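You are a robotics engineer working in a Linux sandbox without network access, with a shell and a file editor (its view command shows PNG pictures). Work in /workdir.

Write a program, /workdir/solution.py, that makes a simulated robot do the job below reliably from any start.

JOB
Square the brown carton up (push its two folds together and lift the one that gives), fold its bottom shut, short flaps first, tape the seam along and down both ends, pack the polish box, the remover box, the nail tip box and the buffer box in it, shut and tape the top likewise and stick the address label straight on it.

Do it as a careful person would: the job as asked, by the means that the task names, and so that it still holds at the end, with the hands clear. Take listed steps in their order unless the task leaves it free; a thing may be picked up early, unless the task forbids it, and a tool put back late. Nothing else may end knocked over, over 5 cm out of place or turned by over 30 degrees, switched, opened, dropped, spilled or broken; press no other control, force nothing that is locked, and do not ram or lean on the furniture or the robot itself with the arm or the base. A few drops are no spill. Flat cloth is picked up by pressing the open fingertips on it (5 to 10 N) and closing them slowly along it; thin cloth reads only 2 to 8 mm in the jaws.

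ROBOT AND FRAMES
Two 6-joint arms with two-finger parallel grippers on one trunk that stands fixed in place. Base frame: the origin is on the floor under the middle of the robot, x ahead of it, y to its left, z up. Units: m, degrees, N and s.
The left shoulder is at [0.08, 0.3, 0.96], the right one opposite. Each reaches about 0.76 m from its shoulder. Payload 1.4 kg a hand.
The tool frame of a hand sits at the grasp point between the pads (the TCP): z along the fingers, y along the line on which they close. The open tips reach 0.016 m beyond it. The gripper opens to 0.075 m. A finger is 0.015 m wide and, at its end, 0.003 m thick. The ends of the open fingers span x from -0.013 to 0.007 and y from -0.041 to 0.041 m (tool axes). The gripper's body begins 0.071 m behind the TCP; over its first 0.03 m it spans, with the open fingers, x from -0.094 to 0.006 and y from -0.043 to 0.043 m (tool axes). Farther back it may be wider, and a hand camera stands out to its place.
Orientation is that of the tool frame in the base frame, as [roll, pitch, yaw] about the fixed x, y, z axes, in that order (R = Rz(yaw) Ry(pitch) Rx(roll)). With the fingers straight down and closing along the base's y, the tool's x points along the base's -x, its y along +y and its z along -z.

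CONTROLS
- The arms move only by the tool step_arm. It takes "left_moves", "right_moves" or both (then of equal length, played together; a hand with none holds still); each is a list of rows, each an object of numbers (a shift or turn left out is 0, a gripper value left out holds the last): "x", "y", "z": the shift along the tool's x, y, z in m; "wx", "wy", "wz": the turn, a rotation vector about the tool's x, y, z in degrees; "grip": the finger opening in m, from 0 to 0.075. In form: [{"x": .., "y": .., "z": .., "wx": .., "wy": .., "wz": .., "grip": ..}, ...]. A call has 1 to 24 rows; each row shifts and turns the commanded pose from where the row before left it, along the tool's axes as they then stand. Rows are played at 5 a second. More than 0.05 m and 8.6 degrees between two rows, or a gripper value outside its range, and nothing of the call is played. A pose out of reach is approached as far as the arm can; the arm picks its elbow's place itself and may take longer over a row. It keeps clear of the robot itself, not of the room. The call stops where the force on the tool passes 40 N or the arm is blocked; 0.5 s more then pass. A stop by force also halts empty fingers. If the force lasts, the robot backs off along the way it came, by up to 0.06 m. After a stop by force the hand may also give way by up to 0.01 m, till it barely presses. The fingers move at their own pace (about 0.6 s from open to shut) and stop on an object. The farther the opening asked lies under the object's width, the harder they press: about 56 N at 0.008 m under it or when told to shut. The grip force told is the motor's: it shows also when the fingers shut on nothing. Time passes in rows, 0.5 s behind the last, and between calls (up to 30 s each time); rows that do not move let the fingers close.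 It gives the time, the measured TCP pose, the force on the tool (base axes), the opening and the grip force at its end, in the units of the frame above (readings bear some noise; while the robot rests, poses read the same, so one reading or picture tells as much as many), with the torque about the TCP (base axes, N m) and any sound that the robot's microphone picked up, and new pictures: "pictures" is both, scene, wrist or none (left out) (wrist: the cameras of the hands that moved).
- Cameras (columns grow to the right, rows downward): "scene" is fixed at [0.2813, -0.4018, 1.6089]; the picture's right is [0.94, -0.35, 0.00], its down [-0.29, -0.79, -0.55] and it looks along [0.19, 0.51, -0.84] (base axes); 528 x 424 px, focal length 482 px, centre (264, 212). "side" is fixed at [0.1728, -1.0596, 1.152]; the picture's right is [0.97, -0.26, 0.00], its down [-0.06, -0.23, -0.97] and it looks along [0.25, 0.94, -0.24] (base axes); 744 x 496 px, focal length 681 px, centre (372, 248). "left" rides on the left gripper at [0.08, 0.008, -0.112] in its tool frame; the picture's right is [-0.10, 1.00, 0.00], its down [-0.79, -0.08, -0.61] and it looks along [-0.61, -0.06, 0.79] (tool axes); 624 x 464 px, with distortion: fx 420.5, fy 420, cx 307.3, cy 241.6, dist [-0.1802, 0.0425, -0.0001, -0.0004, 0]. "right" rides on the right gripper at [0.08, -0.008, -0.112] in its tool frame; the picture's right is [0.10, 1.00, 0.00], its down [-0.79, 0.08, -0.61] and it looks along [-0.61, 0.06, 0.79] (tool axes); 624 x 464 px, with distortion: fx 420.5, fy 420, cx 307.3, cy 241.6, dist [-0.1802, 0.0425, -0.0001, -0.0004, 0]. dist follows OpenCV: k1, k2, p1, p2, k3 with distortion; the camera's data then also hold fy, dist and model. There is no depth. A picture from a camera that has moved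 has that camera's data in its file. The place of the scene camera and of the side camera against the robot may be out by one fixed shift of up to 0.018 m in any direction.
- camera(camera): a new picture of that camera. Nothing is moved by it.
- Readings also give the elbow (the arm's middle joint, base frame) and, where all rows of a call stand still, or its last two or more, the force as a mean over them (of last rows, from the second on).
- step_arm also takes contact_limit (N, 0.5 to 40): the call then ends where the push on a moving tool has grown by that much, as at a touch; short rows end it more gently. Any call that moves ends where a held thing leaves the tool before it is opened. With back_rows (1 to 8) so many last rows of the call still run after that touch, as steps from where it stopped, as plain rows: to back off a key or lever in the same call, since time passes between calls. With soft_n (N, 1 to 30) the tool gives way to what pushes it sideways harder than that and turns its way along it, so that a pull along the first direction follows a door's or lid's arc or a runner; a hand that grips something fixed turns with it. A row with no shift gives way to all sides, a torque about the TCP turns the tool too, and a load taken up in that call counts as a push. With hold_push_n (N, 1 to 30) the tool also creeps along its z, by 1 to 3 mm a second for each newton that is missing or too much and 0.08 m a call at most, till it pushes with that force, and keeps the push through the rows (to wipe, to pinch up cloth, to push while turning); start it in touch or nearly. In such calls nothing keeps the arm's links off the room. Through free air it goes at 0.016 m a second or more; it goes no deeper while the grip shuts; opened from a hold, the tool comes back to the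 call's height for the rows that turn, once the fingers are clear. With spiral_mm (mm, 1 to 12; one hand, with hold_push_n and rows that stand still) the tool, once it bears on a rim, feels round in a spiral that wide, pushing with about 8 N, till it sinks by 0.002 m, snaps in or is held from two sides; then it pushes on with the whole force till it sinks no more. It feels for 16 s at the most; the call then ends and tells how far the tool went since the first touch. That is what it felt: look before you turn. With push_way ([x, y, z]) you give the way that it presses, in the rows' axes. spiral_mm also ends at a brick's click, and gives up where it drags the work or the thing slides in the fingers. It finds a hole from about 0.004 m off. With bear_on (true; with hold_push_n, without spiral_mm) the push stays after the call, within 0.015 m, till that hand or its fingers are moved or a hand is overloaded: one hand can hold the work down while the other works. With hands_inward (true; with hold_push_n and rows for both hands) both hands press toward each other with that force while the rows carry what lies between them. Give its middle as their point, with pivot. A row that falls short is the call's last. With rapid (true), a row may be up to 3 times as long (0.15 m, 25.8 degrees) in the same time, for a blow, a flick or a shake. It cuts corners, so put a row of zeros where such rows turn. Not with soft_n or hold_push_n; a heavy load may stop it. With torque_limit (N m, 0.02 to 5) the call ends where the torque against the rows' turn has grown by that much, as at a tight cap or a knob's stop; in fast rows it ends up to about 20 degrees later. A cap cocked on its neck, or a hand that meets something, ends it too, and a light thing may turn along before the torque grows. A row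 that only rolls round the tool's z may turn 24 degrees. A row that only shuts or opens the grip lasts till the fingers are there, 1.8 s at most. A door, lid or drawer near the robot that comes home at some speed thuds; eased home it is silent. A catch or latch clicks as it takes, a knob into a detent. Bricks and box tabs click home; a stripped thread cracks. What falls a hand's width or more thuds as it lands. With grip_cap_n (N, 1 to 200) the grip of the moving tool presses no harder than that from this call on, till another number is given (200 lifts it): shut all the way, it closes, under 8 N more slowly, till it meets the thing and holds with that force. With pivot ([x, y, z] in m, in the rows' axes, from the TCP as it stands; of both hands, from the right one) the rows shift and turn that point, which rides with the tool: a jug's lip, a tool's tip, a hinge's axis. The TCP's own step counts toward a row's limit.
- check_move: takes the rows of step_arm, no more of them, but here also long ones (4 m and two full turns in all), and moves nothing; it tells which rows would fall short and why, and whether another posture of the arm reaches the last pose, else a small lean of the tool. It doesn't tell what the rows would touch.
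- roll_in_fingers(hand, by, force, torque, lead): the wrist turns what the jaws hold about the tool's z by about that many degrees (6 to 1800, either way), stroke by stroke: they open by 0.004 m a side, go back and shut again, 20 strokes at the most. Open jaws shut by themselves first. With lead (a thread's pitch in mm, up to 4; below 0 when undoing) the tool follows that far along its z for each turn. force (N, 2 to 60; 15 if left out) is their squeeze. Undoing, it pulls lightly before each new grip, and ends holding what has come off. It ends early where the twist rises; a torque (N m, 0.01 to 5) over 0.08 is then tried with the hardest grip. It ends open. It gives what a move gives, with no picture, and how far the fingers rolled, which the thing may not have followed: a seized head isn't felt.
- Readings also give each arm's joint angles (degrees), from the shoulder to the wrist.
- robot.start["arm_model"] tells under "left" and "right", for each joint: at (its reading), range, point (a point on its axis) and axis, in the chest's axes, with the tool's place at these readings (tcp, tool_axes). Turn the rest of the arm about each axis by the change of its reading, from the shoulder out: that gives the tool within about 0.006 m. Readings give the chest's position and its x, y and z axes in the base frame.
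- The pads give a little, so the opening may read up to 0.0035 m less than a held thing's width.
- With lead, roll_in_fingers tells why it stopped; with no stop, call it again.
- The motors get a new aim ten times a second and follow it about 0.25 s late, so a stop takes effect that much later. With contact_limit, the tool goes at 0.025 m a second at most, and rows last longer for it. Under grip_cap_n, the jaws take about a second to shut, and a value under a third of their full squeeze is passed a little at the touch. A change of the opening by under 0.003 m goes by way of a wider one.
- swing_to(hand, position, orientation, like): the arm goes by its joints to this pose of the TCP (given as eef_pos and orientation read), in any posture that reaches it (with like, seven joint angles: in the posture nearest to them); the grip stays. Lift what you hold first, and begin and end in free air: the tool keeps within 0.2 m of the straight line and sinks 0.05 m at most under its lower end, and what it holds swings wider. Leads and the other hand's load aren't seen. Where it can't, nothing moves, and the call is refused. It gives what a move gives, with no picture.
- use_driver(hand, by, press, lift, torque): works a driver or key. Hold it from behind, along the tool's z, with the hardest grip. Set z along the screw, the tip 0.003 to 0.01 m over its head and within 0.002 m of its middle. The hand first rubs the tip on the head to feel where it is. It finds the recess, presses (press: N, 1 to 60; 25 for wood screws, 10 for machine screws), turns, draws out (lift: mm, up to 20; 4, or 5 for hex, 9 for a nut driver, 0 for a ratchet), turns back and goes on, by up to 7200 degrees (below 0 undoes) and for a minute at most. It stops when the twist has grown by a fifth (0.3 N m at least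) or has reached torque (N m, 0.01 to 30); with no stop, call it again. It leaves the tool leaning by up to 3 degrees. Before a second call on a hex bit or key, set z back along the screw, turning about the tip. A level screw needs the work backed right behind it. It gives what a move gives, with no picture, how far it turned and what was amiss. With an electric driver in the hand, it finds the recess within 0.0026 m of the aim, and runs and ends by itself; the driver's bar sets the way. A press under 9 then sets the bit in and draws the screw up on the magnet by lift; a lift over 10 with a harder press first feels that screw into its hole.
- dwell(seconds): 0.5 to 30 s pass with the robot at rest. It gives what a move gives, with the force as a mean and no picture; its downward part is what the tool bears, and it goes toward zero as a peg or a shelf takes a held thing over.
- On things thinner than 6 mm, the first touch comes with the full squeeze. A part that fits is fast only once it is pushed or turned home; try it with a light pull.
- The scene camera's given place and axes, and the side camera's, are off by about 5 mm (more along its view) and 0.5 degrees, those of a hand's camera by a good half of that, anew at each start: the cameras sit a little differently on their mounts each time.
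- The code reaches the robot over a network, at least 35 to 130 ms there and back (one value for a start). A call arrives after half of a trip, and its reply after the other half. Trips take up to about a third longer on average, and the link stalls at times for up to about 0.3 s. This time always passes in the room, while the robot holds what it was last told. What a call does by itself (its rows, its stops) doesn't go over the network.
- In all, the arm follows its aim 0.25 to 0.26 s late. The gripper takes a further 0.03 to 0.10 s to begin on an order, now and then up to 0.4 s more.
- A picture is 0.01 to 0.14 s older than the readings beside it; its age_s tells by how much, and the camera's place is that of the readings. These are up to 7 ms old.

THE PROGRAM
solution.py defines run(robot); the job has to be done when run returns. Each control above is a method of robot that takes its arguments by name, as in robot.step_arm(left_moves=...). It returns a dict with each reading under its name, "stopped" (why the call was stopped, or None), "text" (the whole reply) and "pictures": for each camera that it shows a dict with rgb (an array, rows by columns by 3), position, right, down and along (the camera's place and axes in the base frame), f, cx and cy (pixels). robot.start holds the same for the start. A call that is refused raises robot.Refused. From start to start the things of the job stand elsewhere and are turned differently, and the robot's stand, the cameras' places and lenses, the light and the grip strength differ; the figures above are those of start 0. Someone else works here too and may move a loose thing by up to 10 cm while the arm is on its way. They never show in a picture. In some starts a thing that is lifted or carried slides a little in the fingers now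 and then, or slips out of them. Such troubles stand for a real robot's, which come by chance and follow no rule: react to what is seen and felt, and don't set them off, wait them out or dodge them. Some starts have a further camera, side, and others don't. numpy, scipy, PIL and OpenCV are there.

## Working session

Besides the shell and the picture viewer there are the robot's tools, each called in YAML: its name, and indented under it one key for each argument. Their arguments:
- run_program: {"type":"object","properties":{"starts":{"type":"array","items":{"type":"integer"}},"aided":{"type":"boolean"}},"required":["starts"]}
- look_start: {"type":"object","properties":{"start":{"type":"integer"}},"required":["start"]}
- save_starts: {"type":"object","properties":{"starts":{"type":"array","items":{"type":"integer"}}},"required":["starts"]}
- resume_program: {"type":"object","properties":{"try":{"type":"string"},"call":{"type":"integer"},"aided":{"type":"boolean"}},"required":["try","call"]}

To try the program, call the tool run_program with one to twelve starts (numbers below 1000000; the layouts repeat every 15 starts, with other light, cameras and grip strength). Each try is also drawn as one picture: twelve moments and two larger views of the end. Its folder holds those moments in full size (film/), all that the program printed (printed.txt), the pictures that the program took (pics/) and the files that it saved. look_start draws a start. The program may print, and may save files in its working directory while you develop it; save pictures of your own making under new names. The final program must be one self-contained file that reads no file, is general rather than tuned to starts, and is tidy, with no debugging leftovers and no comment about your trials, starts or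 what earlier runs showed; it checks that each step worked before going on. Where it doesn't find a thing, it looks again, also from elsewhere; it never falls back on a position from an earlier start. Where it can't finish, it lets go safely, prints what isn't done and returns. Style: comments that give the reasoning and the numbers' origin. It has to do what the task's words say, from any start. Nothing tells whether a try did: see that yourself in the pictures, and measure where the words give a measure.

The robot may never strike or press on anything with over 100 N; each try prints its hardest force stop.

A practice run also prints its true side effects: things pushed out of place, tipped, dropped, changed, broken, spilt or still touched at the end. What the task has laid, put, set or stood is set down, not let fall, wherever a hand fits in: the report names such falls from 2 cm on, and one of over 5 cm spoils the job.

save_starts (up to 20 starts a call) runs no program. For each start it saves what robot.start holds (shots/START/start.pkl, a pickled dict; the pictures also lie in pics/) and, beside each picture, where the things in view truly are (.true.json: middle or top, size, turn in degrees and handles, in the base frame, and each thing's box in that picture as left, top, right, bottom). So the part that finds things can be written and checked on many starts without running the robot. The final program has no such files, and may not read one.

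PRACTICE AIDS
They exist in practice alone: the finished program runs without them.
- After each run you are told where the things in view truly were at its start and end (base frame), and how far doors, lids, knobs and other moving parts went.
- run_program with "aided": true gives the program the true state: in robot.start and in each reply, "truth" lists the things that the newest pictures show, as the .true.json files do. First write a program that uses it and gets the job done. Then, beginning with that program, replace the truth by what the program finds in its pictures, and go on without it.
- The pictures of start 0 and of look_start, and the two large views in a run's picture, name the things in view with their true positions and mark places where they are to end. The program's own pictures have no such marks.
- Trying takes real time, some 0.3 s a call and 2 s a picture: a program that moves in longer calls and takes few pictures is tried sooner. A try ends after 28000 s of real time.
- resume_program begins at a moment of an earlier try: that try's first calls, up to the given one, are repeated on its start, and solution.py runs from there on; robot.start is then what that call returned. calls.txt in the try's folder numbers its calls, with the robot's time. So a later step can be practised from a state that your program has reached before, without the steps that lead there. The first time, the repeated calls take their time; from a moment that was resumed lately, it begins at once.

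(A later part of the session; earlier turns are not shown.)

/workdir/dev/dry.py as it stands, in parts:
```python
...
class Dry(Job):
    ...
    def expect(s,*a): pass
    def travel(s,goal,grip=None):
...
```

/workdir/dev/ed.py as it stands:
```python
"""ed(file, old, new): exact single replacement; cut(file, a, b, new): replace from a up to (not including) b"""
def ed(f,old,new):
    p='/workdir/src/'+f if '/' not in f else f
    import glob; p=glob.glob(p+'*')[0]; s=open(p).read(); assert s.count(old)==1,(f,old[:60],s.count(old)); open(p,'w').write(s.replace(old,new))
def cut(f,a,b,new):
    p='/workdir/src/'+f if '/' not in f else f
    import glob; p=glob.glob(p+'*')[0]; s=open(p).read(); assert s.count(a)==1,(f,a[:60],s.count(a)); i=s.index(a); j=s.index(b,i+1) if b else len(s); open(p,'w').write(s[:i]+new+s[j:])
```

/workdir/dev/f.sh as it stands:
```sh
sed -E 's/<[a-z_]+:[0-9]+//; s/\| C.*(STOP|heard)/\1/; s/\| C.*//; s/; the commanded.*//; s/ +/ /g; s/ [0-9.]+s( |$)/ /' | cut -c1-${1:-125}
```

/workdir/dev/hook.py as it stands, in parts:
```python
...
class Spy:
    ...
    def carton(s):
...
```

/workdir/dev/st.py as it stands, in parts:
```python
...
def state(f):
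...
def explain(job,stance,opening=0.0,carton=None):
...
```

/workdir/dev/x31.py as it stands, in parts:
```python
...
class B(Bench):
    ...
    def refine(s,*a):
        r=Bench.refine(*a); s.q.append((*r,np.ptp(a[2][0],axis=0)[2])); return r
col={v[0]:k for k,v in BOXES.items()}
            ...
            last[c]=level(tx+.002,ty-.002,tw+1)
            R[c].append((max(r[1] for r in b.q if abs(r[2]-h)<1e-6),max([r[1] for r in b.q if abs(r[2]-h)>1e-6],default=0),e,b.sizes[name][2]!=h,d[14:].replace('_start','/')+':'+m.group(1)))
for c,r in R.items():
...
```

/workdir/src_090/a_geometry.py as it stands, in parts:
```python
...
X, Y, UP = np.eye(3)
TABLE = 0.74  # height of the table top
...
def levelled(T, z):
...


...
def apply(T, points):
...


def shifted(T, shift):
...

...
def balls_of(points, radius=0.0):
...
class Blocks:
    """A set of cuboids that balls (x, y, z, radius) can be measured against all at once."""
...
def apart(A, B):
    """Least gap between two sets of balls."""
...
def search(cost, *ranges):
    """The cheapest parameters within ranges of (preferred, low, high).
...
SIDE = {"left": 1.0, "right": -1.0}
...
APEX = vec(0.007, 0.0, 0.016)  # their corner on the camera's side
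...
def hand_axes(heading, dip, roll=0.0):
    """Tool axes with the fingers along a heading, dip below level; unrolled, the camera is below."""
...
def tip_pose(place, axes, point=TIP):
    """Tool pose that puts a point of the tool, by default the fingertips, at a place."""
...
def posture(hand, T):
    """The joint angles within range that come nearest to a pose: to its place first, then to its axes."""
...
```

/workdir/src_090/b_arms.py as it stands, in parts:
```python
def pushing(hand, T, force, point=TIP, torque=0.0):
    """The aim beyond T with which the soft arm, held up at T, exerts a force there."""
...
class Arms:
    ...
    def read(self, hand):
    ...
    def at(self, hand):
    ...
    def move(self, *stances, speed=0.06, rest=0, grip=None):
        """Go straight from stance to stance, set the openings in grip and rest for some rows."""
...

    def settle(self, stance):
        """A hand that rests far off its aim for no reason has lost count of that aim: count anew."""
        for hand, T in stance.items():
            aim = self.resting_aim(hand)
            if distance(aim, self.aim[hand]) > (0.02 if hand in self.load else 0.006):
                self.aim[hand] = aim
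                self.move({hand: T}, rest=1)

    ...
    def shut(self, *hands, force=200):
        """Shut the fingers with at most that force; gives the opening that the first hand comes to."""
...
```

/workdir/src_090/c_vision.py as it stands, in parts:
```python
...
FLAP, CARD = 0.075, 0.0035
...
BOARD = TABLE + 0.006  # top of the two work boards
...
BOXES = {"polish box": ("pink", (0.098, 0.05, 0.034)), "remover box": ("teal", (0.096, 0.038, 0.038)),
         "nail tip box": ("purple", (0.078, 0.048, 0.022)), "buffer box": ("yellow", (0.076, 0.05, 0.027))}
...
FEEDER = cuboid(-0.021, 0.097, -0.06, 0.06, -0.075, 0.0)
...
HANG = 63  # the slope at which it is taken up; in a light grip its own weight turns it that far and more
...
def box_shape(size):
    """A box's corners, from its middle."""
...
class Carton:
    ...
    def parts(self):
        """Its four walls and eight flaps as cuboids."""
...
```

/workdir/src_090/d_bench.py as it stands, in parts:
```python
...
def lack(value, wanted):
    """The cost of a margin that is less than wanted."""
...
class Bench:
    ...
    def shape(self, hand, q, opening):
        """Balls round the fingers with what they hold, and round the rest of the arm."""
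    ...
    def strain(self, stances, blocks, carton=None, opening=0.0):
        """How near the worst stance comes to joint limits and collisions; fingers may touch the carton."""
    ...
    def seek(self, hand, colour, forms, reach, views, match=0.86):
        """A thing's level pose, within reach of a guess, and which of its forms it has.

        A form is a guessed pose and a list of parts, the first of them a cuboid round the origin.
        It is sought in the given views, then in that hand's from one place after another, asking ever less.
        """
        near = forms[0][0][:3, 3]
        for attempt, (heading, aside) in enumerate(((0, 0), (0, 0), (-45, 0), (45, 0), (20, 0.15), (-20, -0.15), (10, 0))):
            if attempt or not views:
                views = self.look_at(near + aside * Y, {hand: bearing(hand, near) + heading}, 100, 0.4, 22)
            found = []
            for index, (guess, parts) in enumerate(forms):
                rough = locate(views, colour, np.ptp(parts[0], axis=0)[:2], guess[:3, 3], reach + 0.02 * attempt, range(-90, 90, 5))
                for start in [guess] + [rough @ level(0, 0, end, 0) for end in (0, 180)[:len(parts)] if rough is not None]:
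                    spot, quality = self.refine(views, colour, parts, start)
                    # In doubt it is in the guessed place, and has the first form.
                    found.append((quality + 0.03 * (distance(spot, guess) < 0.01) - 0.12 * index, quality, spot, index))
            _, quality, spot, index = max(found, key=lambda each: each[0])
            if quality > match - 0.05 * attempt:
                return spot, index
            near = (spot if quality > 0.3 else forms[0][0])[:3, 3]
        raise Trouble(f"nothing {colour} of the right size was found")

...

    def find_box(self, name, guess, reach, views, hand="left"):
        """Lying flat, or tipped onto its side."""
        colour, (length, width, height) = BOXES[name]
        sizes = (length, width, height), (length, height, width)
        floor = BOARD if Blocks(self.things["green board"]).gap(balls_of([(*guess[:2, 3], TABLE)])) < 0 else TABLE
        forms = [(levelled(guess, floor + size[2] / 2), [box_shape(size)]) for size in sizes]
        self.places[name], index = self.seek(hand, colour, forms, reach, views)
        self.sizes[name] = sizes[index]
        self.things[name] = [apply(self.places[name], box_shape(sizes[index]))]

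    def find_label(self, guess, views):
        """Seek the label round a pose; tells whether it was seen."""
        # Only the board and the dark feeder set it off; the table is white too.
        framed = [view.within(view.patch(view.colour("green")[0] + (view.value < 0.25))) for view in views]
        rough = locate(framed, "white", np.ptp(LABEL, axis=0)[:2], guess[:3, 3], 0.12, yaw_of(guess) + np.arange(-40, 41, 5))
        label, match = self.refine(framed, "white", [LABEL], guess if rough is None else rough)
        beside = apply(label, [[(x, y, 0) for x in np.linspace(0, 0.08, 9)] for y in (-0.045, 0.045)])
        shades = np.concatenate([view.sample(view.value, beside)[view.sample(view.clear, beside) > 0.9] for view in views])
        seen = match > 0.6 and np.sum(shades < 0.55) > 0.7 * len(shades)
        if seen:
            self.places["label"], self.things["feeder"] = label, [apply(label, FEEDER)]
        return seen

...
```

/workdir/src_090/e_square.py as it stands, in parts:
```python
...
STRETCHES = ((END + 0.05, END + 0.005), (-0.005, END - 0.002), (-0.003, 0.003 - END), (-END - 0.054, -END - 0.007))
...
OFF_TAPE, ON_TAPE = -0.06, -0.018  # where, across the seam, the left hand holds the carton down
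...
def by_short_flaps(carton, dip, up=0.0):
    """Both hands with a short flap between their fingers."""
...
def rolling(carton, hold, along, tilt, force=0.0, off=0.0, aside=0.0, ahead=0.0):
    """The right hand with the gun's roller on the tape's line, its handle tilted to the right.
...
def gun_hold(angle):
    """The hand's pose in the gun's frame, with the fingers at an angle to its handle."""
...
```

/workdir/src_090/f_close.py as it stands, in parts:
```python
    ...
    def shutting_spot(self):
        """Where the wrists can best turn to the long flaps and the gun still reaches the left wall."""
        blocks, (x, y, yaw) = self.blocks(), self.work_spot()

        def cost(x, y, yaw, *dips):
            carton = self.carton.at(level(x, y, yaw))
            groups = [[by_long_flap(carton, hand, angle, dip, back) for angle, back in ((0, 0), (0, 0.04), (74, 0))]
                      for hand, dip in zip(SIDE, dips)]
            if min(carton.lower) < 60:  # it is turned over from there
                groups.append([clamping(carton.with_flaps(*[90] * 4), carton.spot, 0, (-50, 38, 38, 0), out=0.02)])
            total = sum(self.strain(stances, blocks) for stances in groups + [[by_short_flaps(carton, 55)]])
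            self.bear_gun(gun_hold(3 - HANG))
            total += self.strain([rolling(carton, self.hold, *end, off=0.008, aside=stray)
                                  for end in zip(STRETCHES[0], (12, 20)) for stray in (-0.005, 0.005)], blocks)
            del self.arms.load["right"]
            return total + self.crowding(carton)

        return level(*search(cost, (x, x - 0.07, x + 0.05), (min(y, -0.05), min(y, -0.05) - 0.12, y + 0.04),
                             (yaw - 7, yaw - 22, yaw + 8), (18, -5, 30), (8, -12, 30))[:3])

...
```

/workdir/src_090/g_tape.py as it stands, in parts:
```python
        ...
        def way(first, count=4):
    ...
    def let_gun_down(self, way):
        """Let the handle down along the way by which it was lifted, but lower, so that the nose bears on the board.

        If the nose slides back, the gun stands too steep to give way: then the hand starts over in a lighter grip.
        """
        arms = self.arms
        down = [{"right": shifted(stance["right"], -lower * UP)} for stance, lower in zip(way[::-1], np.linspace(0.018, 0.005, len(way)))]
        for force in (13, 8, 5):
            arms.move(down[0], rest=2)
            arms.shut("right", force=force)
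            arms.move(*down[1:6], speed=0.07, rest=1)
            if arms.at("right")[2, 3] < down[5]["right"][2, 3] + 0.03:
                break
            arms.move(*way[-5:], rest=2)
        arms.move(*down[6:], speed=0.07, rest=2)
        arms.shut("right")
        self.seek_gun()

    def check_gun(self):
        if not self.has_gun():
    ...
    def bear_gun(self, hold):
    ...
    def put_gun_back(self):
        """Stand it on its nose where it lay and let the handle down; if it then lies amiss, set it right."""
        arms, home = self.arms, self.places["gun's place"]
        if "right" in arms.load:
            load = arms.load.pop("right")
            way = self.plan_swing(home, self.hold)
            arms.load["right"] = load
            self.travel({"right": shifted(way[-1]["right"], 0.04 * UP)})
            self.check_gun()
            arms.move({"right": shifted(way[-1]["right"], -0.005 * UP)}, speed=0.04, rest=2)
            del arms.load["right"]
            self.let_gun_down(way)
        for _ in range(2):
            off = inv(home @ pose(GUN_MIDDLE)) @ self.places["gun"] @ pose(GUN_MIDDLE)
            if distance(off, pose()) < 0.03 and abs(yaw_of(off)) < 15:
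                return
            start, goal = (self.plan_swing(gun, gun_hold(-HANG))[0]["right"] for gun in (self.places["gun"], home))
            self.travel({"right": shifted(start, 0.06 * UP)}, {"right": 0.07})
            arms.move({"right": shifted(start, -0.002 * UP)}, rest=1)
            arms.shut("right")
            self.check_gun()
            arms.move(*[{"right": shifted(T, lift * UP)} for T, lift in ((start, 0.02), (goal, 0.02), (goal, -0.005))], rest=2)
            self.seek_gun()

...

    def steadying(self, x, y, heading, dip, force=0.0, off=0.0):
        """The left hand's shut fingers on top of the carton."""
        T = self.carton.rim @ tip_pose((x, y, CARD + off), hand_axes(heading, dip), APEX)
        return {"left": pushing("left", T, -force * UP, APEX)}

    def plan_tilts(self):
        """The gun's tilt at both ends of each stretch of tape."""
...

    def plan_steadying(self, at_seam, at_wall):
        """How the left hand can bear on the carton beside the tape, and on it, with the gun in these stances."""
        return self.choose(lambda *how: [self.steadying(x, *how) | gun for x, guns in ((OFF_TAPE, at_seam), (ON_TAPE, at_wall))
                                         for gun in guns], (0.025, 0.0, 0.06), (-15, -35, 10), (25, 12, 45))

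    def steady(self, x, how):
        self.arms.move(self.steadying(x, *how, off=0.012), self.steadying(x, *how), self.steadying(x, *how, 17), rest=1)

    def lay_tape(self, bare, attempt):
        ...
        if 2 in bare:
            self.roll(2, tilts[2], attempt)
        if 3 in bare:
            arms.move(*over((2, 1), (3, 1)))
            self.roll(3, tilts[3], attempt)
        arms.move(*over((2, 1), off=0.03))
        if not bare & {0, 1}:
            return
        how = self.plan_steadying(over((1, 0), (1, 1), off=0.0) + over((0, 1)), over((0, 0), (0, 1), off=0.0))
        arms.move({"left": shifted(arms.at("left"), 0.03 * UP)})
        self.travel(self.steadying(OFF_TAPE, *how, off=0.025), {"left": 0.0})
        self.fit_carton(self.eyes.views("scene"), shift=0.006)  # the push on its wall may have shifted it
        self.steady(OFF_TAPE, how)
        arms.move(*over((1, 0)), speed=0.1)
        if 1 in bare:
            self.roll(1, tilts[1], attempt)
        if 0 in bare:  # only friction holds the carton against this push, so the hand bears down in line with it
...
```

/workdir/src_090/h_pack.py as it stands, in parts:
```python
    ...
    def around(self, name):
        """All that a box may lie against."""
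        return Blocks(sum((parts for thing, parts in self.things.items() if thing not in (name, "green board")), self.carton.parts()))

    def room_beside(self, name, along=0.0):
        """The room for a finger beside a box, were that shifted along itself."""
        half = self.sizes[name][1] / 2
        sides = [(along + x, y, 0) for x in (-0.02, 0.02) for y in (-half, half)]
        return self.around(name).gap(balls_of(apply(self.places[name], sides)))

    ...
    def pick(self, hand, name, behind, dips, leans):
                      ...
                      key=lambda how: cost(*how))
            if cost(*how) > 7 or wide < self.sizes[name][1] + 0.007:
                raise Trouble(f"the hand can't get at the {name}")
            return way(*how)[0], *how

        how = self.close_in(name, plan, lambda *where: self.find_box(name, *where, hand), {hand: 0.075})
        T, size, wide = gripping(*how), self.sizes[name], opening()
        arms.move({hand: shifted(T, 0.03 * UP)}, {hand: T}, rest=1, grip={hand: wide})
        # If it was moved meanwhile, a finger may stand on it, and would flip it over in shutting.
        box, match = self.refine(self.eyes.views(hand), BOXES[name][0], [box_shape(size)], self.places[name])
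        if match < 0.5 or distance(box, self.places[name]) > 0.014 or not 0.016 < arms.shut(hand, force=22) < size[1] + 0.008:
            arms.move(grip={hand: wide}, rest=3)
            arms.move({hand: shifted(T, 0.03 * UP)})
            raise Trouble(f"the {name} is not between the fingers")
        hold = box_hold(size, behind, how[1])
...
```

```bash
cd /workdir && grep -h "plan_steadying" runs/090_start{90,91,92,93,94,95,96,97,98,99}/log.txt runs/088_start{78,83,85,86,87,88,89}/log.txt | cut -c40-90 | tr '\n' ';'; echo; grep -E "roll:" runs/090_start98/log.txt | sed -n '28,37p' | sed -E 's/\| C\[[^]]*\]( [a-zA-Z]+-?[0-9]+)*//; s/<[a-z_]+:[0-9]+//; s/right hand out of reach, approached as far as the arm can//' | cut -c1-160;  grep "out of reach" runs/090_start93/log.txt | sed -E 's/\| C\[[^]]*\]( [a-zA-Z]+-?[0-9]+)*//; s/right hand out of reach, approached as far as the arm can//' | cut -c1-170; grep -n -A16 "^def rolling" src/e_square.py | cut -d- -f2-; grep -n -A6 "^HAND_BALLS" src/a_geometry.py; cat dev/st.py | head -30
```

```text
4 0.0335 0.659 15.5 cost 0.03 0.7s;4 0.035 1.98 14.7 cost 0.02 0.7s;4 0.0334 2.23 14.2 cost 0.03 0.7s;4 0.0348 2.17 13.4 cost 0.02 0.6s;4 0.0357 2.31 14.7 cost 0.01 0.9s;4 0.000134 -16.9 12 cost 0.70 2.6s;4 0.0327 -12.8 12.1 cost 0.74 2.3s;4 0.0365 2.24 14.2 cost 0.01 0.7s;4 0.0343 -0.077 12.1 cost 0.02 0.7s;4 0.0355 -0.796 15.3 cost 0.01 0.8s;4 0.034 -7.88 12 cost 0.03 0.6s;4 0.0347 -1.58 13.9 cost 0.02 0.8s;4 0.0353 -4.94 12.4 cost 0.01 0.6s;4 0.0349 1.03 16.2 cost 0.02 0.8s;4 0.0365 -5.86 16.8 cost 0.01 0.6s;4 0.000658 -1.47 26 cost 1.36 3.0s;4 0.00947 -3.39 24.9 cost 1.95 !! 2.6s;4 0.0189 -10.4 16.4 cost 0.32 0.9s;4 0.0355 -5.24 14 cost 0.01 0.6s;5 0 -15.8 12 cost 0.67 3.2s;5 0.0329 -12.4 12 cost 0.75 2.6s;5 0 -1.54 25.6 cost 1.56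 !! 3.3s;5 0.0339 -6.61 12 cost 0.05 0.7s;5 0.036 1.23 13.9 cost 0.02 0.8s;5 0.0342 2.01 13 cost 0.02 0.7s;5 0.035 -0.798 13.1 cost 0.01 0.7s;5 0.0326 0.981 14.1 cost 0.04 0.9s;5 0 -25 12 cost 0.75 2.5s;5 0.0344 0.945 16.1 cost 0.02 0.9s;5 2.36e-06 -26.5 12 cost 1.14 2.4s;5 0.0335 0.417 15.7 cost 0.03 0.8s;5 0.0351 2.59 15.4 cost 0.02 0.7s;
#185 t375 roll:1934 R[.411 .087 1.111] e[-6 -7 -14] F[-1 0 -3] w22 
#186 t377 roll:1934 R[.411 .075 1.11 ] e[-2 14 -4] F[0 5 -3] w22 
#187 t378 roll:1934 R[.41 .072 1.111] e[2 33 3] F[1 5 -3] w22 : row 3 (row 3: the arm would meet the other arm; short by .005 m and 2.
#188 t379 roll:1934 R[.41 .072 1.111] e[4 38 -5] F[1 5 -4] w22 : row 1 (row 1: the arm would meet the other arm; short by .007 m and 3.
#189 t380 roll:1934 R[.41 .064 1.114] e[5 35 -16] F[1 4 -8] w22  : row 3 (row 3: the arm would meet the other arm; short by .006 m and 2. heard: rip
#190 t381 roll:1945 R[.41 .071 1.123] e[-6 -15 -20] F[0 0 -7] w22 
#191 t382 roll:1934 R[.407 .073 1.116] e[-1 -20 -9] F[3 2 -5] w22 : row 2 (row 2: the arm would meet the other arm; short by .006 m and 1.
#192 t383 roll:1945 R[.407 .073 1.116] e[-9 -23 -9] F[2 2 -7] w22 : row 1 (row 1: the arm would meet the other arm; short by .006 m and 2.
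#193 t384 roll:1934 R[.414 .077 1.102] e[-11 -15 -22] F[1 4 -4] w22 
#194 t386 roll:1945 R[.406 .079 1.103] e[-11 -17 -22] F[0 -1 -5] w22 
#170 t362 steady:1978<lay_tape:2004 L[.336 -.008 .918] e[14 -21 49] F[1 -1 7] w0 left hand out of reach, approached as far as the arm can: row 8 (row 8: the arm would mee
#481 t1014 steady:1978<lay_tape:2004 L[.328 .002 .847] e[16 -27 51] F[-1 -1 0] w0 left hand out of reach, approached as far as the arm can: row 6 (row 6: the arm would me
#505 t1058 tape_seam:2023 L[.326 .008 .848] e[0 0 -32] F[2 -1 -1] w0 left hand out of reach, approached as far as the arm can: row 2 (row 2: the arm would meet the robot'
84:def rolling(carton, hold, along, tilt, force=0.0, off=0.0, aside=0.0, ahead=0.0):
    """The right hand with the gun's roller on the tape's line, its handle tilted to the right.

    along counts from the middle of the seam to the left, and on down the end walls.
    """
    rim, s = carton.rim, math.copysign(1, along)
    outward = turn(X, -s * 90 * ramp(abs(along), END - 0.001, END + 0.001)) @ UP
    place = vec(aside, s * min(abs(along), END), CARD - max(0.0, abs(along) - END)) + ahead * np.cross(outward, X)
    axes = np.column_stack([(0, sin(tilt), -cos(tilt)), (0, cos(tilt), sin(tilt)), X])
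    T = rim @ tip_pose(place + (ROLLER_RADIUS + off) * outward, axes, ROLLER) @ hold
    return {"right": pushing("right", T, -force * rim[:3, :3] @ outward, apply(inv(hold), ROLLER))}


def gun_hold(angle):
    """The hand's pose in the gun's frame, with the fingers at an angle to its handle."""
    return pose(GRASP, hand_axes(0, angle))

192:HAND_BALLS = np.array([(-0.044, 0, -0.115, 0.034), (-0.044, 0, -0.14, 0.033), (-0.044, 0, -0.166, 0.035),
193-                       (0.01, 0, -0.13, 0.007), (0.035, 0, -0.129, 0.007), (0.06, 0, -0.127, 0.007),
194-                       (0.093, 0, -0.125, 0.018)])
195-# The robot's own platform and the pole behind it.
196-STAND = [cuboid(-0.2, 0.167, -0.48, 0.48, 0.81, 0.872), cuboid(-0.1, 0.0, -0.05, 0.05, 0.8, 2.0)]
197-
198-
"""offline: job from a saved state, with an ideal robot"""
exec(open('/workdir/dev/ld.py').read())
import zlib,base64,time
class Fake:
    def __init__(s,job): s.job=job; s.rows=0
    def step_arm(s,**k):
        a=s.job.arms; r=dict(a.reply,stopped=None,text="")
        for h in SIDE:
            if h+'_moves' in k:
                T=a.aim[h]; r[h+'_eef_pos']=T[:3,3]-SHOULDER[h]+NOMINAL_SHOULDER[h]; r[h+'_orientation']=Rotation.from_matrix(T[:3,:3]).as_euler('xyz',degrees=True)
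                for row in k[h+'_moves']:
                    if 'grip' in row: r[h+'_gripper_width']=max(row['grip'],.0027)
        return r
def state(f):
    d,n,truth,w=pickle.loads(zlib.decompress(base64.b64decode(open(f).read().split('\n')[1])))
    job=Job.__new__(Job); job.__dict__.update(d); fake=Fake(job)
    for k,cls in (("arms",Arms),("eyes",Eyes)): o=cls.__new__(cls); o.__dict__.update(d[k]); o.robot=fake; setattr(job,k,o)
    job.eyes.arms=job.arms; job.carton=Carton(*d["carton"][0],lying=d["carton"][1]); job.truth=truth; SHOULDER.update(d.get('shoulder',NOMINAL_SHOULDER))
    return job
def explain(job,stance,opening=0.0,carton=None):
    out=[];shapes=[]
    for hand,T in stance.items():
        q=joints_for(hand,T); fingers,arm=job.shape(hand,np.clip(q,LOWEST,HIGHEST),opening); shapes.append(np.vstack([fingers,arm]))
        room=np.minimum(q-LOWEST,HIGHEST-q); t=['%s q%d=%.0f'%(hand[0],i,q[i]) for i in range(6) if room[i]<10]
        for name,parts in list(job.things.items())+[('table',[cuboid(0,2,-2,2,0,TABLE)])]+([('carton',carton.parts())] if carton else []):
            B=Blocks(parts); f,a=B.gap(fingers),B.gap(arm)
            if f<.007 and name not in('table','carton'): t.append('%s fing-%s %.0f'%(hand[0],name,f*1000))
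            if a<.014: t.append('%s arm%d-%s %.0f'%(hand[0],np.argmin([B.gap(b[None]) for b in arm]),name,a*1000))
        out+=t
    if len(shapes)==2 and apart(*shapes)<.03: out.append('apart %.0f'%(1000*apart(*shapes)))
```

```bash
cd /workdir && cat > dev/x32.py <<'EOF'
exec(open('/workdir/dev/st.py').read())
def who(job,st):
    sh=[np.vstack(job.shape(h,posture(h,st[h]),0.0)) for h in SIDE]; a,b=sh
    D=np.linalg.norm(a[:,None,:3]-b[None,:,:3],axis=2)-a[:,3:]-b[:,3]; i,j=np.unravel_index(D.argmin(),D.shape)
    return '%.0f(L%d R%d)'%(1000*D.min(),i-len(a),j-len(b))
for r in sys.argv[1:]:
    job=state('/workdir/runs/%s/state_shut_flaps.txt'%r); job.bear_gun(gun_hold(-HANG)); tilts=job.plan_tilts()
    print(r,job.carton.values[:3],job.carton.rim[2,3].round(3),'edge %.3f'%job.edge,tilts[:2].ravel())
    def over(*ends,**k): return [job.rolling(STRETCHES[s][e],tilts[s,e],**k) for s,e in ends]
    how=job.plan_steadying(over((1,0),(1,1))+over((0,1),off=.022),over((0,0),(0,1)))
    print('  how',how)
    for nm,L,R in (('true',job.steadying(ON_TAPE,*how),over((0,0),(0,1))),('Raim',job.steadying(ON_TAPE,*how),over((0,0),(0,1),force=5.5)),('both',job.steadying(ON_TAPE,*how,17),over((0,0),(0,1),force=5.5)),('seam',job.steadying(OFF_TAPE,*how),over((1,0),(1,1),force=8))):
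        print('  ',nm,[who(job,L|x) for x in R],explain(job,L,0,job.carton))
EOF
python3 dev/x32.py 090_start98 090_start93 088_start88 090_start90 2>&1 | cut -c1-200
```

```text
090_start98 [ 0.391 -0.019 -6.295] 0.911 edge 0.180 [11.   16.25 32.5  32.5 ]
  how [ 0.003  1.007 27.023]
   true ['21(L-10 R-12)', '12(L-10 R-12)'] 
   Raim ['-8(L-10 R-12)', '-14(L-10 R-12)'] 
   both ['-12(L-10 R-12)', '-9(L-10 R-12)'] l arm14-stand 7
   seam ['14(L-76 R-92)', '-25(L-11 R-12)'] l arm14-stand 12
090_start93 [ 0.402 -0.018 -6.734] 0.911 edge 0.127 [14.  20.  32.5 32.5]
  how [  0.    -13.985  12.047]
   true ['20(L-11 R-12)', '24(L-11 R-12)'] 
   Raim ['-23(L-11 R-12)', '-7(L-11 R-12)'] 
   both ['-4(L-11 R-12)', '10(L-81 R-60)'] 
   seam ['14(L-51 R-32)', '11(L-85 R-45)'] l arm14-stand 12
088_start88 [  0.416  -0.085 -12.745] 0.911 edge 0.245 [11.   16.25 32.5  32.5 ]
  how [ 0.033 -0.687 12.05 ]
   true ['36(L-11 R-12)', '39(L-11 R-12)'] 
   Raim ['-8(L-11 R-12)', '3(L-11 R-12)'] 
   both ['9(L-11 R-12)', '26(L-51 R-58)'] 
   seam ['33(L-45 R-92)', '10(L-81 R-64)'] 
090_start90 [ 0.423 -0.039 -9.699] 0.911 edge 0.287 [14.  20.  32.5 32.5]
  how [ 0.034  3.611 12.279]
   true ['37(L-11 R-12)', '37(L-11 R-12)'] 
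   Raim ['-6(L-11 R-12)', '-0(L-11 R-12)'] 
   both ['8(L-11 R-12)', '12(L-51 R-58)'] 
   seam ['33(L-45 R-92)', '9(L-11 R-12)'] 
```

```bash
cd /workdir && cat >> dev/x32.py <<'EOF'
    blocks,carton=job.blocks(),Blocks(job.carton.parts())
    def gap(st): return apart(*[np.vstack(job.shape(h,posture(h,st[h]),0.0)) for h in SIDE])
    seam,wall,aims=over((1,0),(1,1))+over((0,1),off=.022),over((0,0),(0,1)),over((0,0),(0,1),force=6)
    def cost(*how):
        return job.strain([job.steadying(x,*how)|g for x,gs in ((OFF_TAPE,seam),(ON_TAPE,wall)) for g in gs],blocks,carton)+lack(0.01+min(gap(job.steadying(ON_TAPE,*how,17)|g) for g in aims),0.025)
    for rg in (((0.025,0,0.06),(-15,-35,10),(25,12,45)),((0.025,-.04,0.08),(-15,-35,25),(25,8,45)),((0.025,-.04,0.08),(-50,-90,-35),(15,8,45))):
        how=search(cost,*rg); L=job.steadying(ON_TAPE,*how,17)
        print('   ->',how,'%.2f'%cost(*how),[who(job,L|x) for x in aims],[who(job,job.steadying(ON_TAPE,*how)|x) for x in wall],explain(job,job.steadying(OFF_TAPE,*how)|seam[1],0,job.carton))
EOF
python3 dev/x32.py 090_start98 090_start93 088_start88 2>&1 | grep -v "true\|Raim\|seam \[\|both" | cut -c1-200
```

```text
090_start98 [ 0.391 -0.019 -6.295] 0.911 edge 0.180 [11.   16.25 32.5  32.5 ]
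  how [ 0.003  1.007 27.023]
   -> [  0.   -14.68  12.  ] 4.38 ['-0(L-11 R-12)', '18(L-51 R-60)'] ['28(L-11 R-12)', '33(L-11 R-12)'] l arm14-stand 1
   -> [-0.038 14.529 27.575] 1.61 ['34(L-85 R-52)', '15(L-2 R-12)'] ['45(L-4 R-10)', '45(L-3 R-12)'] l arm14-stand 14; apart 29
   -> [  0.066 -41.689   8.   ] 1.24 ['27(L-23 R-86)', '31(L-63 R-90)'] ['14(L-69 R-47)', '15(L-77 R-45)'] l q2=170
090_start93 [ 0.402 -0.018 -6.734] 0.911 edge 0.127 [14.  20.  32.5 32.5]
  how [  0.    -13.985  12.047]
   -> [ 0.052 10.    12.   ] 1.40 ['7(L-11 R-12)', '15(L-51 R-40)'] ['32(L-10 R-12)', '45(L-11 R-12)'] l arm14-stand 8
   -> [ -0.04  -21.455   8.   ] 0.16 ['10(L-85 R-50)', '26(L-75 R-52)'] ['35(L-11 R-12)', '40(L-11 R-12)'] 
   -> [  0.062 -39.297   8.   ] 1.07 ['29(L-23 R-86)', '34(L-63 R-90)'] ['16(L-69 R-47)', '16(L-77 R-45)'] l q2=168
088_start88 [  0.416  -0.085 -12.745] 0.911 edge 0.245 [11.   16.25 32.5  32.5 ]
  how [ 0.033 -0.687 12.05 ]
   -> [ 0.023  0.88  13.858] 0.20 ['13(L-81 R-38)', '23(L-51 R-58)'] ['48(L-10 R-12)', '48(L-11 R-12)'] 
   -> [ 0.027  3.575 13.868] 0.16 ['12(L-83 R-38)', '22(L-51 R-58)'] ['48(L-10 R-12)', '52(L-11 R-12)'] 
   -> [  0.066 -41.238   8.   ] 1.21 ['26(L-23 R-86)', '31(L-63 R-90)'] ['15(L-69 R-47)', '15(L-77 R-45)'] 
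```

```bash
cd /workdir && cat dev/dry.sh dev/d1.py dev/d2.py; sed -n '31,70p' dev/st.py; head -32 src/a_geometry.py
```

```text
#!/bin/bash
cd /workdir; c="$1"; shift; a=(); b=(); i=0; for n in ${@:-$(seq 0 14)}; do if ((i++%2)); then b+=($n); else a+=($n); fi; done
python3 dev/dry.py "$c" ${a[@]} > /tmp/a0 & python3 dev/dry.py "$c" ${b[@]} > /tmp/a1; wait; cat /tmp/a0 /tmp/a1
job.arms.at0=job.arms.at
def tape(job):
    job.bear_gun(gun_hold(-60)); del job.things['gun']; self=job; tilts=job.plan_tilts(); blocks,carton=job.blocks(),Blocks(job.carton.parts())
    for s in range(4):
        for e in range(2):
            st=[job.rolling(STRETCHES[s][e],tilts[s,e],off=o) for o in (0,.012)]; c=job.strain(st,blocks,carton)
            if c>LIM: OUT.append(('',c,'  roll %d%d %.1f %s'%(s,e,c,explain(job,st[1],0,job.carton))))
    R=lambda *a:[self.rolling(STRETCHES[s][e], tilts[s, e]) for s,e in a]; job.plan_steadying(R((1,0),(1,1)),R((0,0),(0,1))); del job.arms.load['right']; job.things['gun']=G; job.park(*SIDE)
G=job.things['gun']
job.shut_flaps(); tape(job); OUT.append(("",0,"B")); job.carry(job.plan_tipping,90,9); OUT.append(("",0,"C")); job.carry(job.plan_tipping,90,9); OUT.append(('',0,'  -- top')); job.pack()

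job.shut_flaps(); tape(job)
job.make_room(); wall,later,how,_=job.plan_opening(0.);  job.carton=lying(later,80); OUT.append(('',0,'  at %s'%np.round(job.carton.values[:3],2))); job.carry(job.plan_tipping,90,9)
    return '; '.join(out)
import json
def layout(n):
    """ideal job after the survey, from the true places"""
    job=state('/workdir/runs/065_start4/state_survey.txt'); T={}
    for f in glob.glob('/workdir/shots/%d/pics/*.true.json'%n)+glob.glob('/workdir/shots/%d/pics/*.true.json'%(n+15)):
        d=json.load(open(f)); T.update({t['name']:t for t in (d if isinstance(d,list) else d['things'])})
    T.update({'red tape gun':dict(centre=g[:2]+[0],yaw=g[2]) for k,g in json.load(open('/workdir/dev/guns.json')).items() if int(k)==n})
    for h in SIDE: job.arms.offset[h]*=0
    c=T['brown carton']; job.carton=lying(level(*c['centre'][:2],c['yaw']+90),2); job.things={'stand':STAND}; job.places={}
    b=T['green work board']; board=level(*b['centre'][:2],b['yaw']+90); job.things['green board']=[apply(board,GREEN_BOARD)]
    for name,(x,y) in zip(BOXES,((-.125,.055),(-.042,.055),(-.125,-.068),(-.042,-.068))):
        job.places[name]=board@level(x,y,90,.006+BOXES[name][1][2]/2); job.things[name]=[apply(job.places[name],box_shape(BOXES[name][1]))]
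    job.places['label']=board@pose(LABEL_ON_BOARD); job.things['feeder']=[apply(job.places['label'],FEEDER)]
    g=T['red tape gun']; gun=level(*g['centre'][:2],g['yaw'],BOARD+GUN_HALF)@pose((-.094,-.017,0))
    job.seek=lambda *a:gun; job.find_gun(gun[:3,3],0); del job.seek
    job.edge=job.things["gun board"][0][:,0].mean()-.2
    job.things["leaflet"]=[apply(pose((job.edge+.385,job.carton.spot[1,3],TABLE),turn(Y,15)),cuboid(0,.1,-.28,.22,-.05,.28))]
    return job
import os
def surveyed(n):
    job=state(max(glob.glob('/workdir/runs/*_start%d/state_survey.txt'%n),key=os.path.getmtime)); SHOULDER.update(NOMINAL_SHOULDER)
    for h in SIDE: job.arms.offset[h]*=0
    job.taken_from={}; job.arms.rips=0; job.arms.lapsed={}; job.things['wall']=[cuboid(-1,2,[.535,.443,.453,.448,.497,.455,.445,.453,.497,.445,.55,.438,.443,.441,.548][n%15],2,0,2)]
    job.things["leaflet"]=[apply(pose((job.edge+.385,job.carton.spot[1,3],TABLE),turn(Y,15)),cuboid(0,.1,-.28,.22,-.05,.28))]
    return job
import copy
import math
import re

import cv2
import numpy as np
from scipy.optimize import least_squares, minimize
from scipy.spatial.transform import Rotation

# ---------------------------------------------------------------------------------------------
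# Geometry. Lengths are in m, angles in degrees, forces in N; a pose is a 4 x 4 matrix.
# ---------------------------------------------------------------------------------------------

X, Y, UP = np.eye(3)
TABLE = 0.74  # height of the table top


def vec(*values):
    return np.array(values, float)


def unit(v):
    return np.asarray(v, float) / np.linalg.norm(v)


def sin(angle):
    return math.sin(math.radians(angle))


def cos(angle):
    return math.cos(math.radians(angle))
```

```bash
cd /workdir && python3 - <<'EOF'
exec(open('dev/ed.py').read())
cut('h_','        # If it was moved meanwhile, a finger may stand','            arms.move(grip={hand: wide}, rest=3)','''        # If it was moved meanwhile, a finger may stand on it, and would flip it over in shutting.
        on_top = (arms.at(hand) - T)[2, 3] > 0.009 and arms.reply[hand + "_ft_force"][2] > 8
        if on_top or not 0.016 < arms.shut(hand, force=22) < size[1] + 0.008:
''')
ed('b_','''    def settle(self, stance):
        """A hand that rests far off its aim for no reason has lost count of that aim: count anew."""
''','''    def settle(self, stance, sag=0.02):
        """A hand that rests far off its aim for no reason has lost count of that aim: count anew.

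        sag is how far off a load may keep it.
        """
''')
ed('b_','(0.02 if hand in self.load else 0.006)','(sag if hand in self.load else 0.006)')
ed('g_','''            self.travel({"right": shifted(way[-1]["right"], 0.04 * UP)})
            self.check_gun()
''','''            over = {"right": shifted(way[-1]["right"], 0.04 * UP)}
            self.travel(over)
            self.check_gun()
            arms.settle(over, 0.011)
''')
ed('g_','''        arms.move(*down[6:], speed=0.07, rest=2)
''','''        try:
            arms.move(*down[6:], speed=0.07, rest=2)
        except Trouble:  # no harm, if it only met the board early
            self.expect(down[-1], 0.05, "the gun does not go down onto its board")
''')
ed('g_','''    def steadying(self, x, y, heading, dip, force=0.0, off=0.0):
        """The left hand's shut fingers on top of the carton."""
        T = self.carton.rim @ tip_pose((x, y, CARD + off), hand_axes(heading, dip), APEX)
        return {"left": pushing("left", T, -force * UP, APEX)}
''','''    def steadying(self, *where, **how):
        return steadying(self.carton, *where, **how)
''')
ed('e_','''def gun_hold(angle):''','''def steadying(carton, x, y, heading, dip, force=0.0, off=0.0):
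    """The left hand's shut fingers on top of the carton."""
    T = carton.rim @ tip_pose((x, y, CARD + off), hand_axes(heading, dip), APEX)
    return {"left": pushing("left", T, -force * UP, APEX)}


def gun_hold(angle):''')
ed('f_','''            total = sum(self.strain(stances, blocks) for stances in groups + [[by_short_flaps(carton, 55)]])
''','''            groups += [[by_short_flaps(carton, 55)], [steadying(carton, OFF_TAPE, 0.02, -5, 13)]]
            total = sum(self.strain(stances, blocks) for stances in groups)
''')
ed('f_','(x, x - 0.07, x + 0.05), (min(y, -0.05)','(x, x - 0.07, x + 0.06), (min(y, -0.05)')
cut('g_','    def plan_steadying','    def steady(','''    def plan_steadying(self, tilts):
        """How the left hand can bear on the carton: beside the tape while the seam is rolled, and on it for the wall."""
        blocks, carton = self.blocks(), Blocks(self.carton.parts())
        at_wall, at_seam, aims = ([self.rolling(*end, force) for end in zip(STRETCHES[stretch], tilts[stretch])]
                                  for stretch, force in ((0, 0), (1, 0), (0, 6)))

        def gap(stance):
            return apart(*[np.vstack(self.shape(hand, posture(hand, T), 0.0)) for hand, T in stance.items()])

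        def cost(*how):
            stances = [self.steadying(x, *how) | gun for x, guns in ((OFF_TAPE, at_seam), (ON_TAPE, at_wall)) for gun in guns]
            # The robot cuts a move short where the two aims would meet, though the soft arms stay behind them.
            return (self.strain(stances, blocks, carton)
                    + lack(0.01 + min(gap(self.steadying(ON_TAPE, *how, 17) | aim) for aim in aims), 0.025))

        return search(cost, (0.025, -0.02, 0.06), (-10, -35, 15), (20, 12, 45))

''')
ed('g_','''self.plan_steadying(over((1, 0), (1, 1), off=0.0) + over((0, 1)), over((0, 0), (0, 1), off=0.0))''','self.plan_steadying(tilts)')
EOF
sed -i 's/job.plan_steadying(R((1,0),(1,1)),R((0,0),(0,1)))/job.plan_steadying(tilts)/' dev/d1.py
sed -i 's/    job.taken_from={}; job.arms.rips/    job.sizes={n:z for n,(_,z) in BOXES.items()}; job.taken_from={}; job.arms.rips/' dev/st.py; cat dev/dry.py
```

```text
"""dry.py 'steps' layouts... : planning costs with an ideal robot and no vision"""
exec(open('/workdir/dev/st.py').read())
import sys
def where():
    f=sys._getframe(2); out=[]
    while f:
        if isinstance(f.f_locals.get("self"),Bench) and f.f_code.co_name not in("<lambda>","<genexpr>","plan","approach","close_in","choose"): out.append(f.f_code.co_name+(':'+f.f_locals['hand'][0] if 'hand' in f.f_locals else '')+(':'+f.f_locals['name'][:3] if 'name' in f.f_locals else ''))
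        f=f.f_back
    return out[0] if out else ''
_search=search; OUT=[]; LAST=[]
_strain=Bench.strain
def strain(s,stances,blocks,carton=None,opening=0.0):
    LAST.append((stances,opening,carton)); del LAST[:-6]; return _strain(s,stances,blocks,carton,opening)
Bench.strain=strain
def search(cost,*r):
    p=_search(cost,*r); LAST.clear(); c=cost(*p)
    if c>LIM or where().split(':')[0] in SHOW:
        why='; '.join(sorted({e for st,o,k in LAST for x in st for e in explain(JOB,x,o,JOB.carton if k or 'pick' in where() or 'hand_over' in where() else None).split('; ') if e})) if c>LIM else ''
        OUT.append((where(),c,'  %s [%s] %.1f %s'%(where(),' '.join('%.3g'%round(v,3) for v in p),c,why[:150])))
    else: OUT.append((where(),c,None))
    return p
LIM=float(os.environ.get('LIM',1)); SHOW=os.environ.get('SHOW','').split(',')
class Dry(Job):
    def see_carton(s,*a,**k): pass
    def fit_carton(s,*a,**k): return 1
    def find_box(s,*a,**k): pass
    def find_gun(s,*a,**k): pass
    def is_inside(s,*a): return True
    def pinch(s,*a): pass
    def carry(s,p,a,f): Job.carry(s,p,a,0.)
    def expect(s,*a): pass
    def travel(s,goal,grip=None):
        for h,T in goal.items(): s.arms.aim[h]=s.arms.order(h,T)
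        s.arms.move(goal,grip=grip)
def dry(n):
    global JOB
    job=JOB=surveyed(n); job.__class__=Dry; job.eyes.views=lambda *a:[]
    job.arms.shut=lambda *h,**k: (job.arms.reply.update({h[0]+'_gripper_width':.044}),.044)[1]
    return job
def report(n,job):
    print('layout',n,'edge %.2f'%job.edge); i=0
    while i<len(OUT):
        pair=OUT[i][0].startswith(('pick',)); o=min(OUT[i:i+1+pair],key=lambda o:o[1]); i+=1+pair
        if o[2]: print(o[2])
    OUT.clear()
if __name__=='__main__':
  for n in map(int,sys.argv[2:]):
    job=dry(n)
    try: exec(sys.argv[1])
    except Trouble as t: OUT.append(('',9,'  TROUBLE %s'%t))
    report(n,job)
```

```bash
cd /workdir && for s in 90 91 92 93 94 95 96 97 98 99; do echo -n "$s: "; grep -h "search shutting_spot" runs/090_start$s/log.txt | awk '{printf "[%s %s %s] %s  ",$3,$4,$5,$9}'; echo; done; for s in 85 86 87 88 89; do echo -n "$s: "; grep -h "search shutting_spot" runs/088_start$s/log.txt | awk '{printf "[%s %s %s] %s  ",$3,$4,$5,$9}'; echo; done; sed 's/job.pack()/[job.things.pop(n) for n in BOXES]/' dev/d1.py > /tmp/d1.py; time SHOW=shutting_spot,plan_steadying LIM=2.5 timeout 570 dev/dry.sh "$(cat dev/d2.py /tmp/d1.py)" 93 98 88 86 96 89 | cut -c1-170
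```

```text
90: [0.423 -0.0392 -9.7] 0.27  [0.417 0.0187 -8.79] 0.00  
91: [0.489 -0.105 -12.6] 1.57  [0.459 -0.14 -16.8] 3.57  
92: [0.465 -0.0573 -7.79] 0.63  
93: [0.402 -0.0183 -6.73] 0.25  [0.373 -0.0341 -14.7] 0.00  
94: [0.426 -0.0423 -9.37] 0.30  [0.433 0.000452 -11] 0.00  
95: [0.427 -0.0852 -13.9] 0.51  [0.387 -0.0887 -17.3] 0.07  
96: [0.424 -0.0763 -12.7] 0.82  [0.391 -0.0725 -16.1] 0.03  
97: [0.465 -0.0698 -9.41] 0.94  [0.443 -0.0698 -12.2] 0.29  
98: [0.391 -0.0187 -6.3] 0.18  
99: [0.444 -0.0881 -13.1] 0.41  [0.412 -0.0846 -16.3] 0.09  
85: [0.418 -0.0523 -11.9] 0.48  
86: [0.419 -0.0346 -10.1] 0.21  [0.428 -0.0149 -10.9] 0.12  
87: [0.419 -0.0604 -12] 0.37  [0.368 -0.0784 -14.8] 0.72  
88: [0.416 -0.0855 -12.7] 0.69  [0.363 -0.101 -14.9] 0.56  
89: [0.428 -0.0384 -7.73] 0.32  [0.431 0.00739 -8.98] 0.01  
layout 93 edge 0.13
  at [ 0.36 -0.13 -2.89]
  plan_tipping [0.263 -0.013 -0.24 -34.1 38 38 0.878] 4.3 l q3=83; l q3=87; r q3=87; r q3=90; r q5=-111; r q5=-123
  shutting_spot [0.413 -0.017 -3.69 17.6 1.4] 0.8 
  plan_steadying [0.038 4.98 12] 0.4 
B
C
  -- top
  shutting_spot [0.401 -0.021 -11.9 25.8 25.9] 0.3 
  plan_steadying [0.037 5 12] 0.1 
layout 88 edge 0.24
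  at [  0.4   -0.18 -11.12]
  plan_tipping [0.369 -0.087 -6.82 -51.7 33 38 0.378] 2.9 l q3=78; l q3=83; r q2=165; r q3=86; r q3=89; r q5=-107; r q5=-120
  shutting_spot [0.426 -0.086 -13.3 9.08 1.8] 0.7 
  plan_steadying [0.035 0.653 13] 0.1 
B
C
  -- top
  shutting_spot [0.395 -0.09 -17.6 30 19] 0.8 
  plan_steadying [0.037 0.643 12] 0.0 
layout 96 edge 0.25
  at [ 0.4  -0.16 -9.58]
  shutting_spot [0.422 -0.073 -13.1 9.46 2.46] 0.5 
  plan_steadying [0.034 1.2 12.9] 0.1 
B
C
  -- top
  shutting_spot [0.397 -0.072 -16.9 13.4 22.3] 0.0 
  plan_steadying [0.036 0.602 12.1] 0.0 
layout 98 edge 0.18
  at [ 0.38 -0.06  1.25]
  shutting_spot [0.412 -0.04 -9.6 10.5 2.92] 0.2 
  plan_steadying [0.035 5.32 12] 0.1 
B
C
  -- top
  shutting_spot [0.42 0.008 -9.61 15 9.28] 0.0 
  plan_steadying [0.035 10 13] 0.0 
layout 86 edge 0.24
  at [ 0.4  -0.12 -3.43]
  shutting_spot [0.413 -0.044 -10.4 14.6 2.99] 0.2 
  plan_steadying [0.036 7.12 13.1] 0.1 
B
C
  -- top
  shutting_spot [0.429 -0.014 -11.1 21 7.79] 0.0 
  plan_steadying [0.033 4.21 12.2] 0.0 
layout 89 edge 0.30
  at [ 0.46 -0.06  0.  ]
  shutting_spot [0.429 -0.043 -8.39 19.2 1.67] 0.3 
  plan_steadying [0.034 5.13 13.2] 0.1 
B
C
  -- top
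  shutting_spot [0.433 0.003 -9.96 19.2 7.76] 0.0 
  plan_steadying [0.035 10.6 13.1] 0.0 
real	1m40.884s
user	2m45.178s
sys	0m0.122s
```

```bash
cd /workdir && SHOW=shutting_spot,plan_steadying LIM=3.5 timeout 570 dev/dry.sh "$(cat dev/d2.py /tmp/d1.py)" 90 91 92 94 95 97 99 85 87 | grep -v "^[BC]$\|  at \|-- top" | cut -c1-150 | sed -E 's/shutting_spot/sh/; s/plan_steadying/st/' | tr '\n' ' ' | sed 's/layout/\n/g'
```

```text
 90 edge 0.29   sh [0.417 -0.046 -10.4 17.8 2.79] 0.2    st [0.036 7.22 13.1] 0.1    sh [0.426 0.005 -9.73 18.2 8.18] 0.0    st [0.035 10.6 13.3] 0.0  
 92 edge 0.34   sh [0.463 -0.065 -8.41 8.6 0.244] 0.7    st [0.03 3.72 14] 0.1    sh [0.434 -0.026 -9.05 30 17.7] 1.0    st [0.033 6.89 13.6] 0.0  
 95 edge 0.27   sh [0.43 -0.065 -11.8 9.76 2.28] 0.4    st [0.034 7.35 13.6] 0.0    sh [0.398 -0.071 -15.7 30 20.6] 0.1    st [0.037 0.556 12] 0.0  
 99 edge 0.30   sh [0.436 -0.092 -13.2 6.86 1.28] 0.9    st [0.025 3.93 15.5] 0.2    sh [0.408 -0.08 -14.7 14.3 15.7] 0.2    st [0.036 -0.258 12.4] 0.0  
 87 edge 0.23   sh [0.428 -0.059 -11.6 10 2.31] 0.3    st [0.035 7.13 13.3] 0.0    sh [0.395 -0.077 -17.8 30 23] 0.7    st [0.037 1.04 12.1] 0.0  
 91 edge 0.35   plan_opening [0 0 0 -0.03 11 13.9 58 74.8] 15.0 l arm7-feeder -1; l fing-feeder -10   plan_tipping [0.453 -0.095 -1.63 -66.5 38 38 1] 11.4 l arm14-feeder 3; l arm4-feeder 3; l fing-feeder -7; l q2=41; l q2=43; l q3=79; r q2=47; r q2=5   sh [0.483 -0.105 -11.1 2.42 0.661] 1.8    st [0.029 6.76 14.5] 0.2    sh [0.457 -0.139 -17.1 1.63 2.36] 3.7 l arm4-feeder 9; l q2=45; l q4=4; l q4=6; l q4=7; r q3=77; r q4=1; r q4=3; r q5=-111   st [0.027 8.82 15.4] 0.1  
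 94 edge 0.30   sh [0.426 -0.046 -9.26 19.3 2.07] 0.3    st [0.035 6.2 13.4] 0.1    sh [0.432 0.002 -10.1 19.7 7.83] 0.0    st [0.034 9.37 12] 0.0  
 97 edge 0.34   sh [0.465 -0.07 -8.61 8.14 5.72] 1.2    st [0.03 3.79 14.1] 0.1    sh [0.442 -0.07 -12.1 9.46 12.6] 0.5    st [0.037 -1.19 12.1] 0.0  
 85 edge 0.29   sh [0.417 -0.045 -10.4 18.3 2.79] 0.2    st [0.036 7.72 13.7] 0.0    sh [0.432 0.004 -9.62 18.3 7.68] 0.0    st [0.037 10.2 12] 0.0  
```

```bash
cd /workdir && python3 - <<'EOF'
exec(open('dev/ed.py').read())
cut('d_','    def find_box(self','    def find_label','''    def find_box(self, name, guess, reach, views, hand="left"):
        """After a slip it may also lie on its side, on another box or on the feeder."""
        colour, flat = BOXES[name]
        lies = (flat, 0.0), ((flat[0], flat[2], flat[1]), 0.0), (flat, 0.027), (flat, np.ptp(FEEDER[:, 2]))
        floor = BOARD if Blocks(self.things["green board"]).gap(balls_of([(*guess[:2, 3], TABLE)])) < 0 else TABLE
        forms = [(levelled(guess, floor + raised + size[2] / 2), [box_shape(size)]) for size, raised in lies]
        self.places[name], index = self.seek(hand, colour, forms, reach, views)
        self.sizes[name] = lies[index][0]
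        self.things[name] = [apply(self.places[name], box_shape(self.sizes[name]))]

''')
ed('d_','- 0.12 * index, quality','- 0.12 * (index > 0), quality')
cut('h_','''        """All that a box may lie against."""''','    def room_beside','''        """All that a box may lie against, without what it lies on."""
        parts = sum((parts for thing, parts in self.things.items() if thing != name), self.carton.parts())
        return Blocks([part for part in parts if part[:, 2].max() > self.things[name][0][:, 2].min() + 0.015])

''')
s=open('dev/x31.py').read()
s=s.replace("np.ptp(a[2][0],axis=0)[2]))","np.ptp(a[2][0],axis=0)[2]+(a[3][2,3]>.775)))").replace("b.sizes[name][2]!=h,","(b.sizes[name][2]!=h)+2*(name in b.places and b.places[name][2,3]>.775),")
open('dev/x31.py','w').write(s)
EOF
(python3 dev/x31.py 088_start8 > /tmp/o1 &  python3 dev/x31.py 090_start9 > /tmp/o2; wait); cat /tmp/o1 /tmp/o2 | sed -E 's/[0-9]+\/[0-9]+:[0-9]+\(flat[-0-9.]+ side[0-9.]+ enan 0\) ?//g' | cut -c1-700
```

```text
pink 44 flat m [0.   0.99] side [0.61 0.81 0.93] err [2.6 4.7 9.9] again 16
    088/86:35(flat0.91 side0.73 e10 0)
teal 33 flat m [0. 1.] side [0.41 0.75 0.92] err [ 2.8  6.  17.8] again 10
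    088/81:87(flat0.95 side0.91 e18 0) 
purple 37 flat m [0.   0.99] side [0.49 0.65 0.85] err [1.7 4.8 9.3] again 9
    088/81:40(flat0.89 side0.36 e9 0)
yellow 49 flat m [0.   0.88] side [0.51 0.85 1.  ] err [2.6 3.5 5.9] again 19
    088/85:120(flat0.11 side1.00 e3 1) 088/85:122(flat0.47 side1.00 e3 1) 088/85:124(flat0.47 side1.00 e2 1) 088/85:126(flat0.52 side0.97 e2 1) 088/85:129(flat0.09 side1.00 e3 1)
pink 42 flat m [0.   0.99] side [0.57 0.87 0.94] err [ 3.3  6.7 13.8] again 13
    090/94:85(flat1.00 side0.40 e14 0) 090/97:108(flat1.00 side0.61 e9 0) 
teal 61 flat m [0.37 0.88] side [0.62 0.82 0.94] err [ 3.8 12.7 16.4] again 22
    090/92:128(flat0.88 side0.82 e12 0) 090/92:145(flat0.88 side0.82 e13 0) 090/92:155(flat0.89 side0.82 e13 0) 090/92:172(flat0.88 side0.82 e13 0) 090/92:182(flat0.88 side0.82 e12 0) 090/92:199(flat0.88 side0.82 e13 0) 090/92:209(flat0.87 side0.82 e13 0) 090/92:226(flat0.88 side0.82 e13 0) 090/92:236(flat0.88 side0.82 e13 0) 090/92:253(flat0.88 side0.82 e13 0) 090/95:101(flat0.88 side0.80 e16 0) 090/97:120(flat1.00 side0.74 e9 0)
purple 45 flat m [0.1  0.99] side [0.5 1.  1. ] err [ 3.   9.4 10.6] again 9
    090/92:109(flat1.00 side1.00 e9 0) 090/92:186(flat1.00 side1.00 e9 0) 090/92:213(flat1.00 side1.00 e10 0) 090/92:267(flat1.00 side1.00 e10 0) 090/96:47(flat0.87 side0.40 e11 0) 090/97:132(flat1.00 side0.18 e9 0)
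yellow 44 flat m [0.   0.98] side [0.52 1.   1.  ] err [3.2 7.  7.4] again 13
    
```

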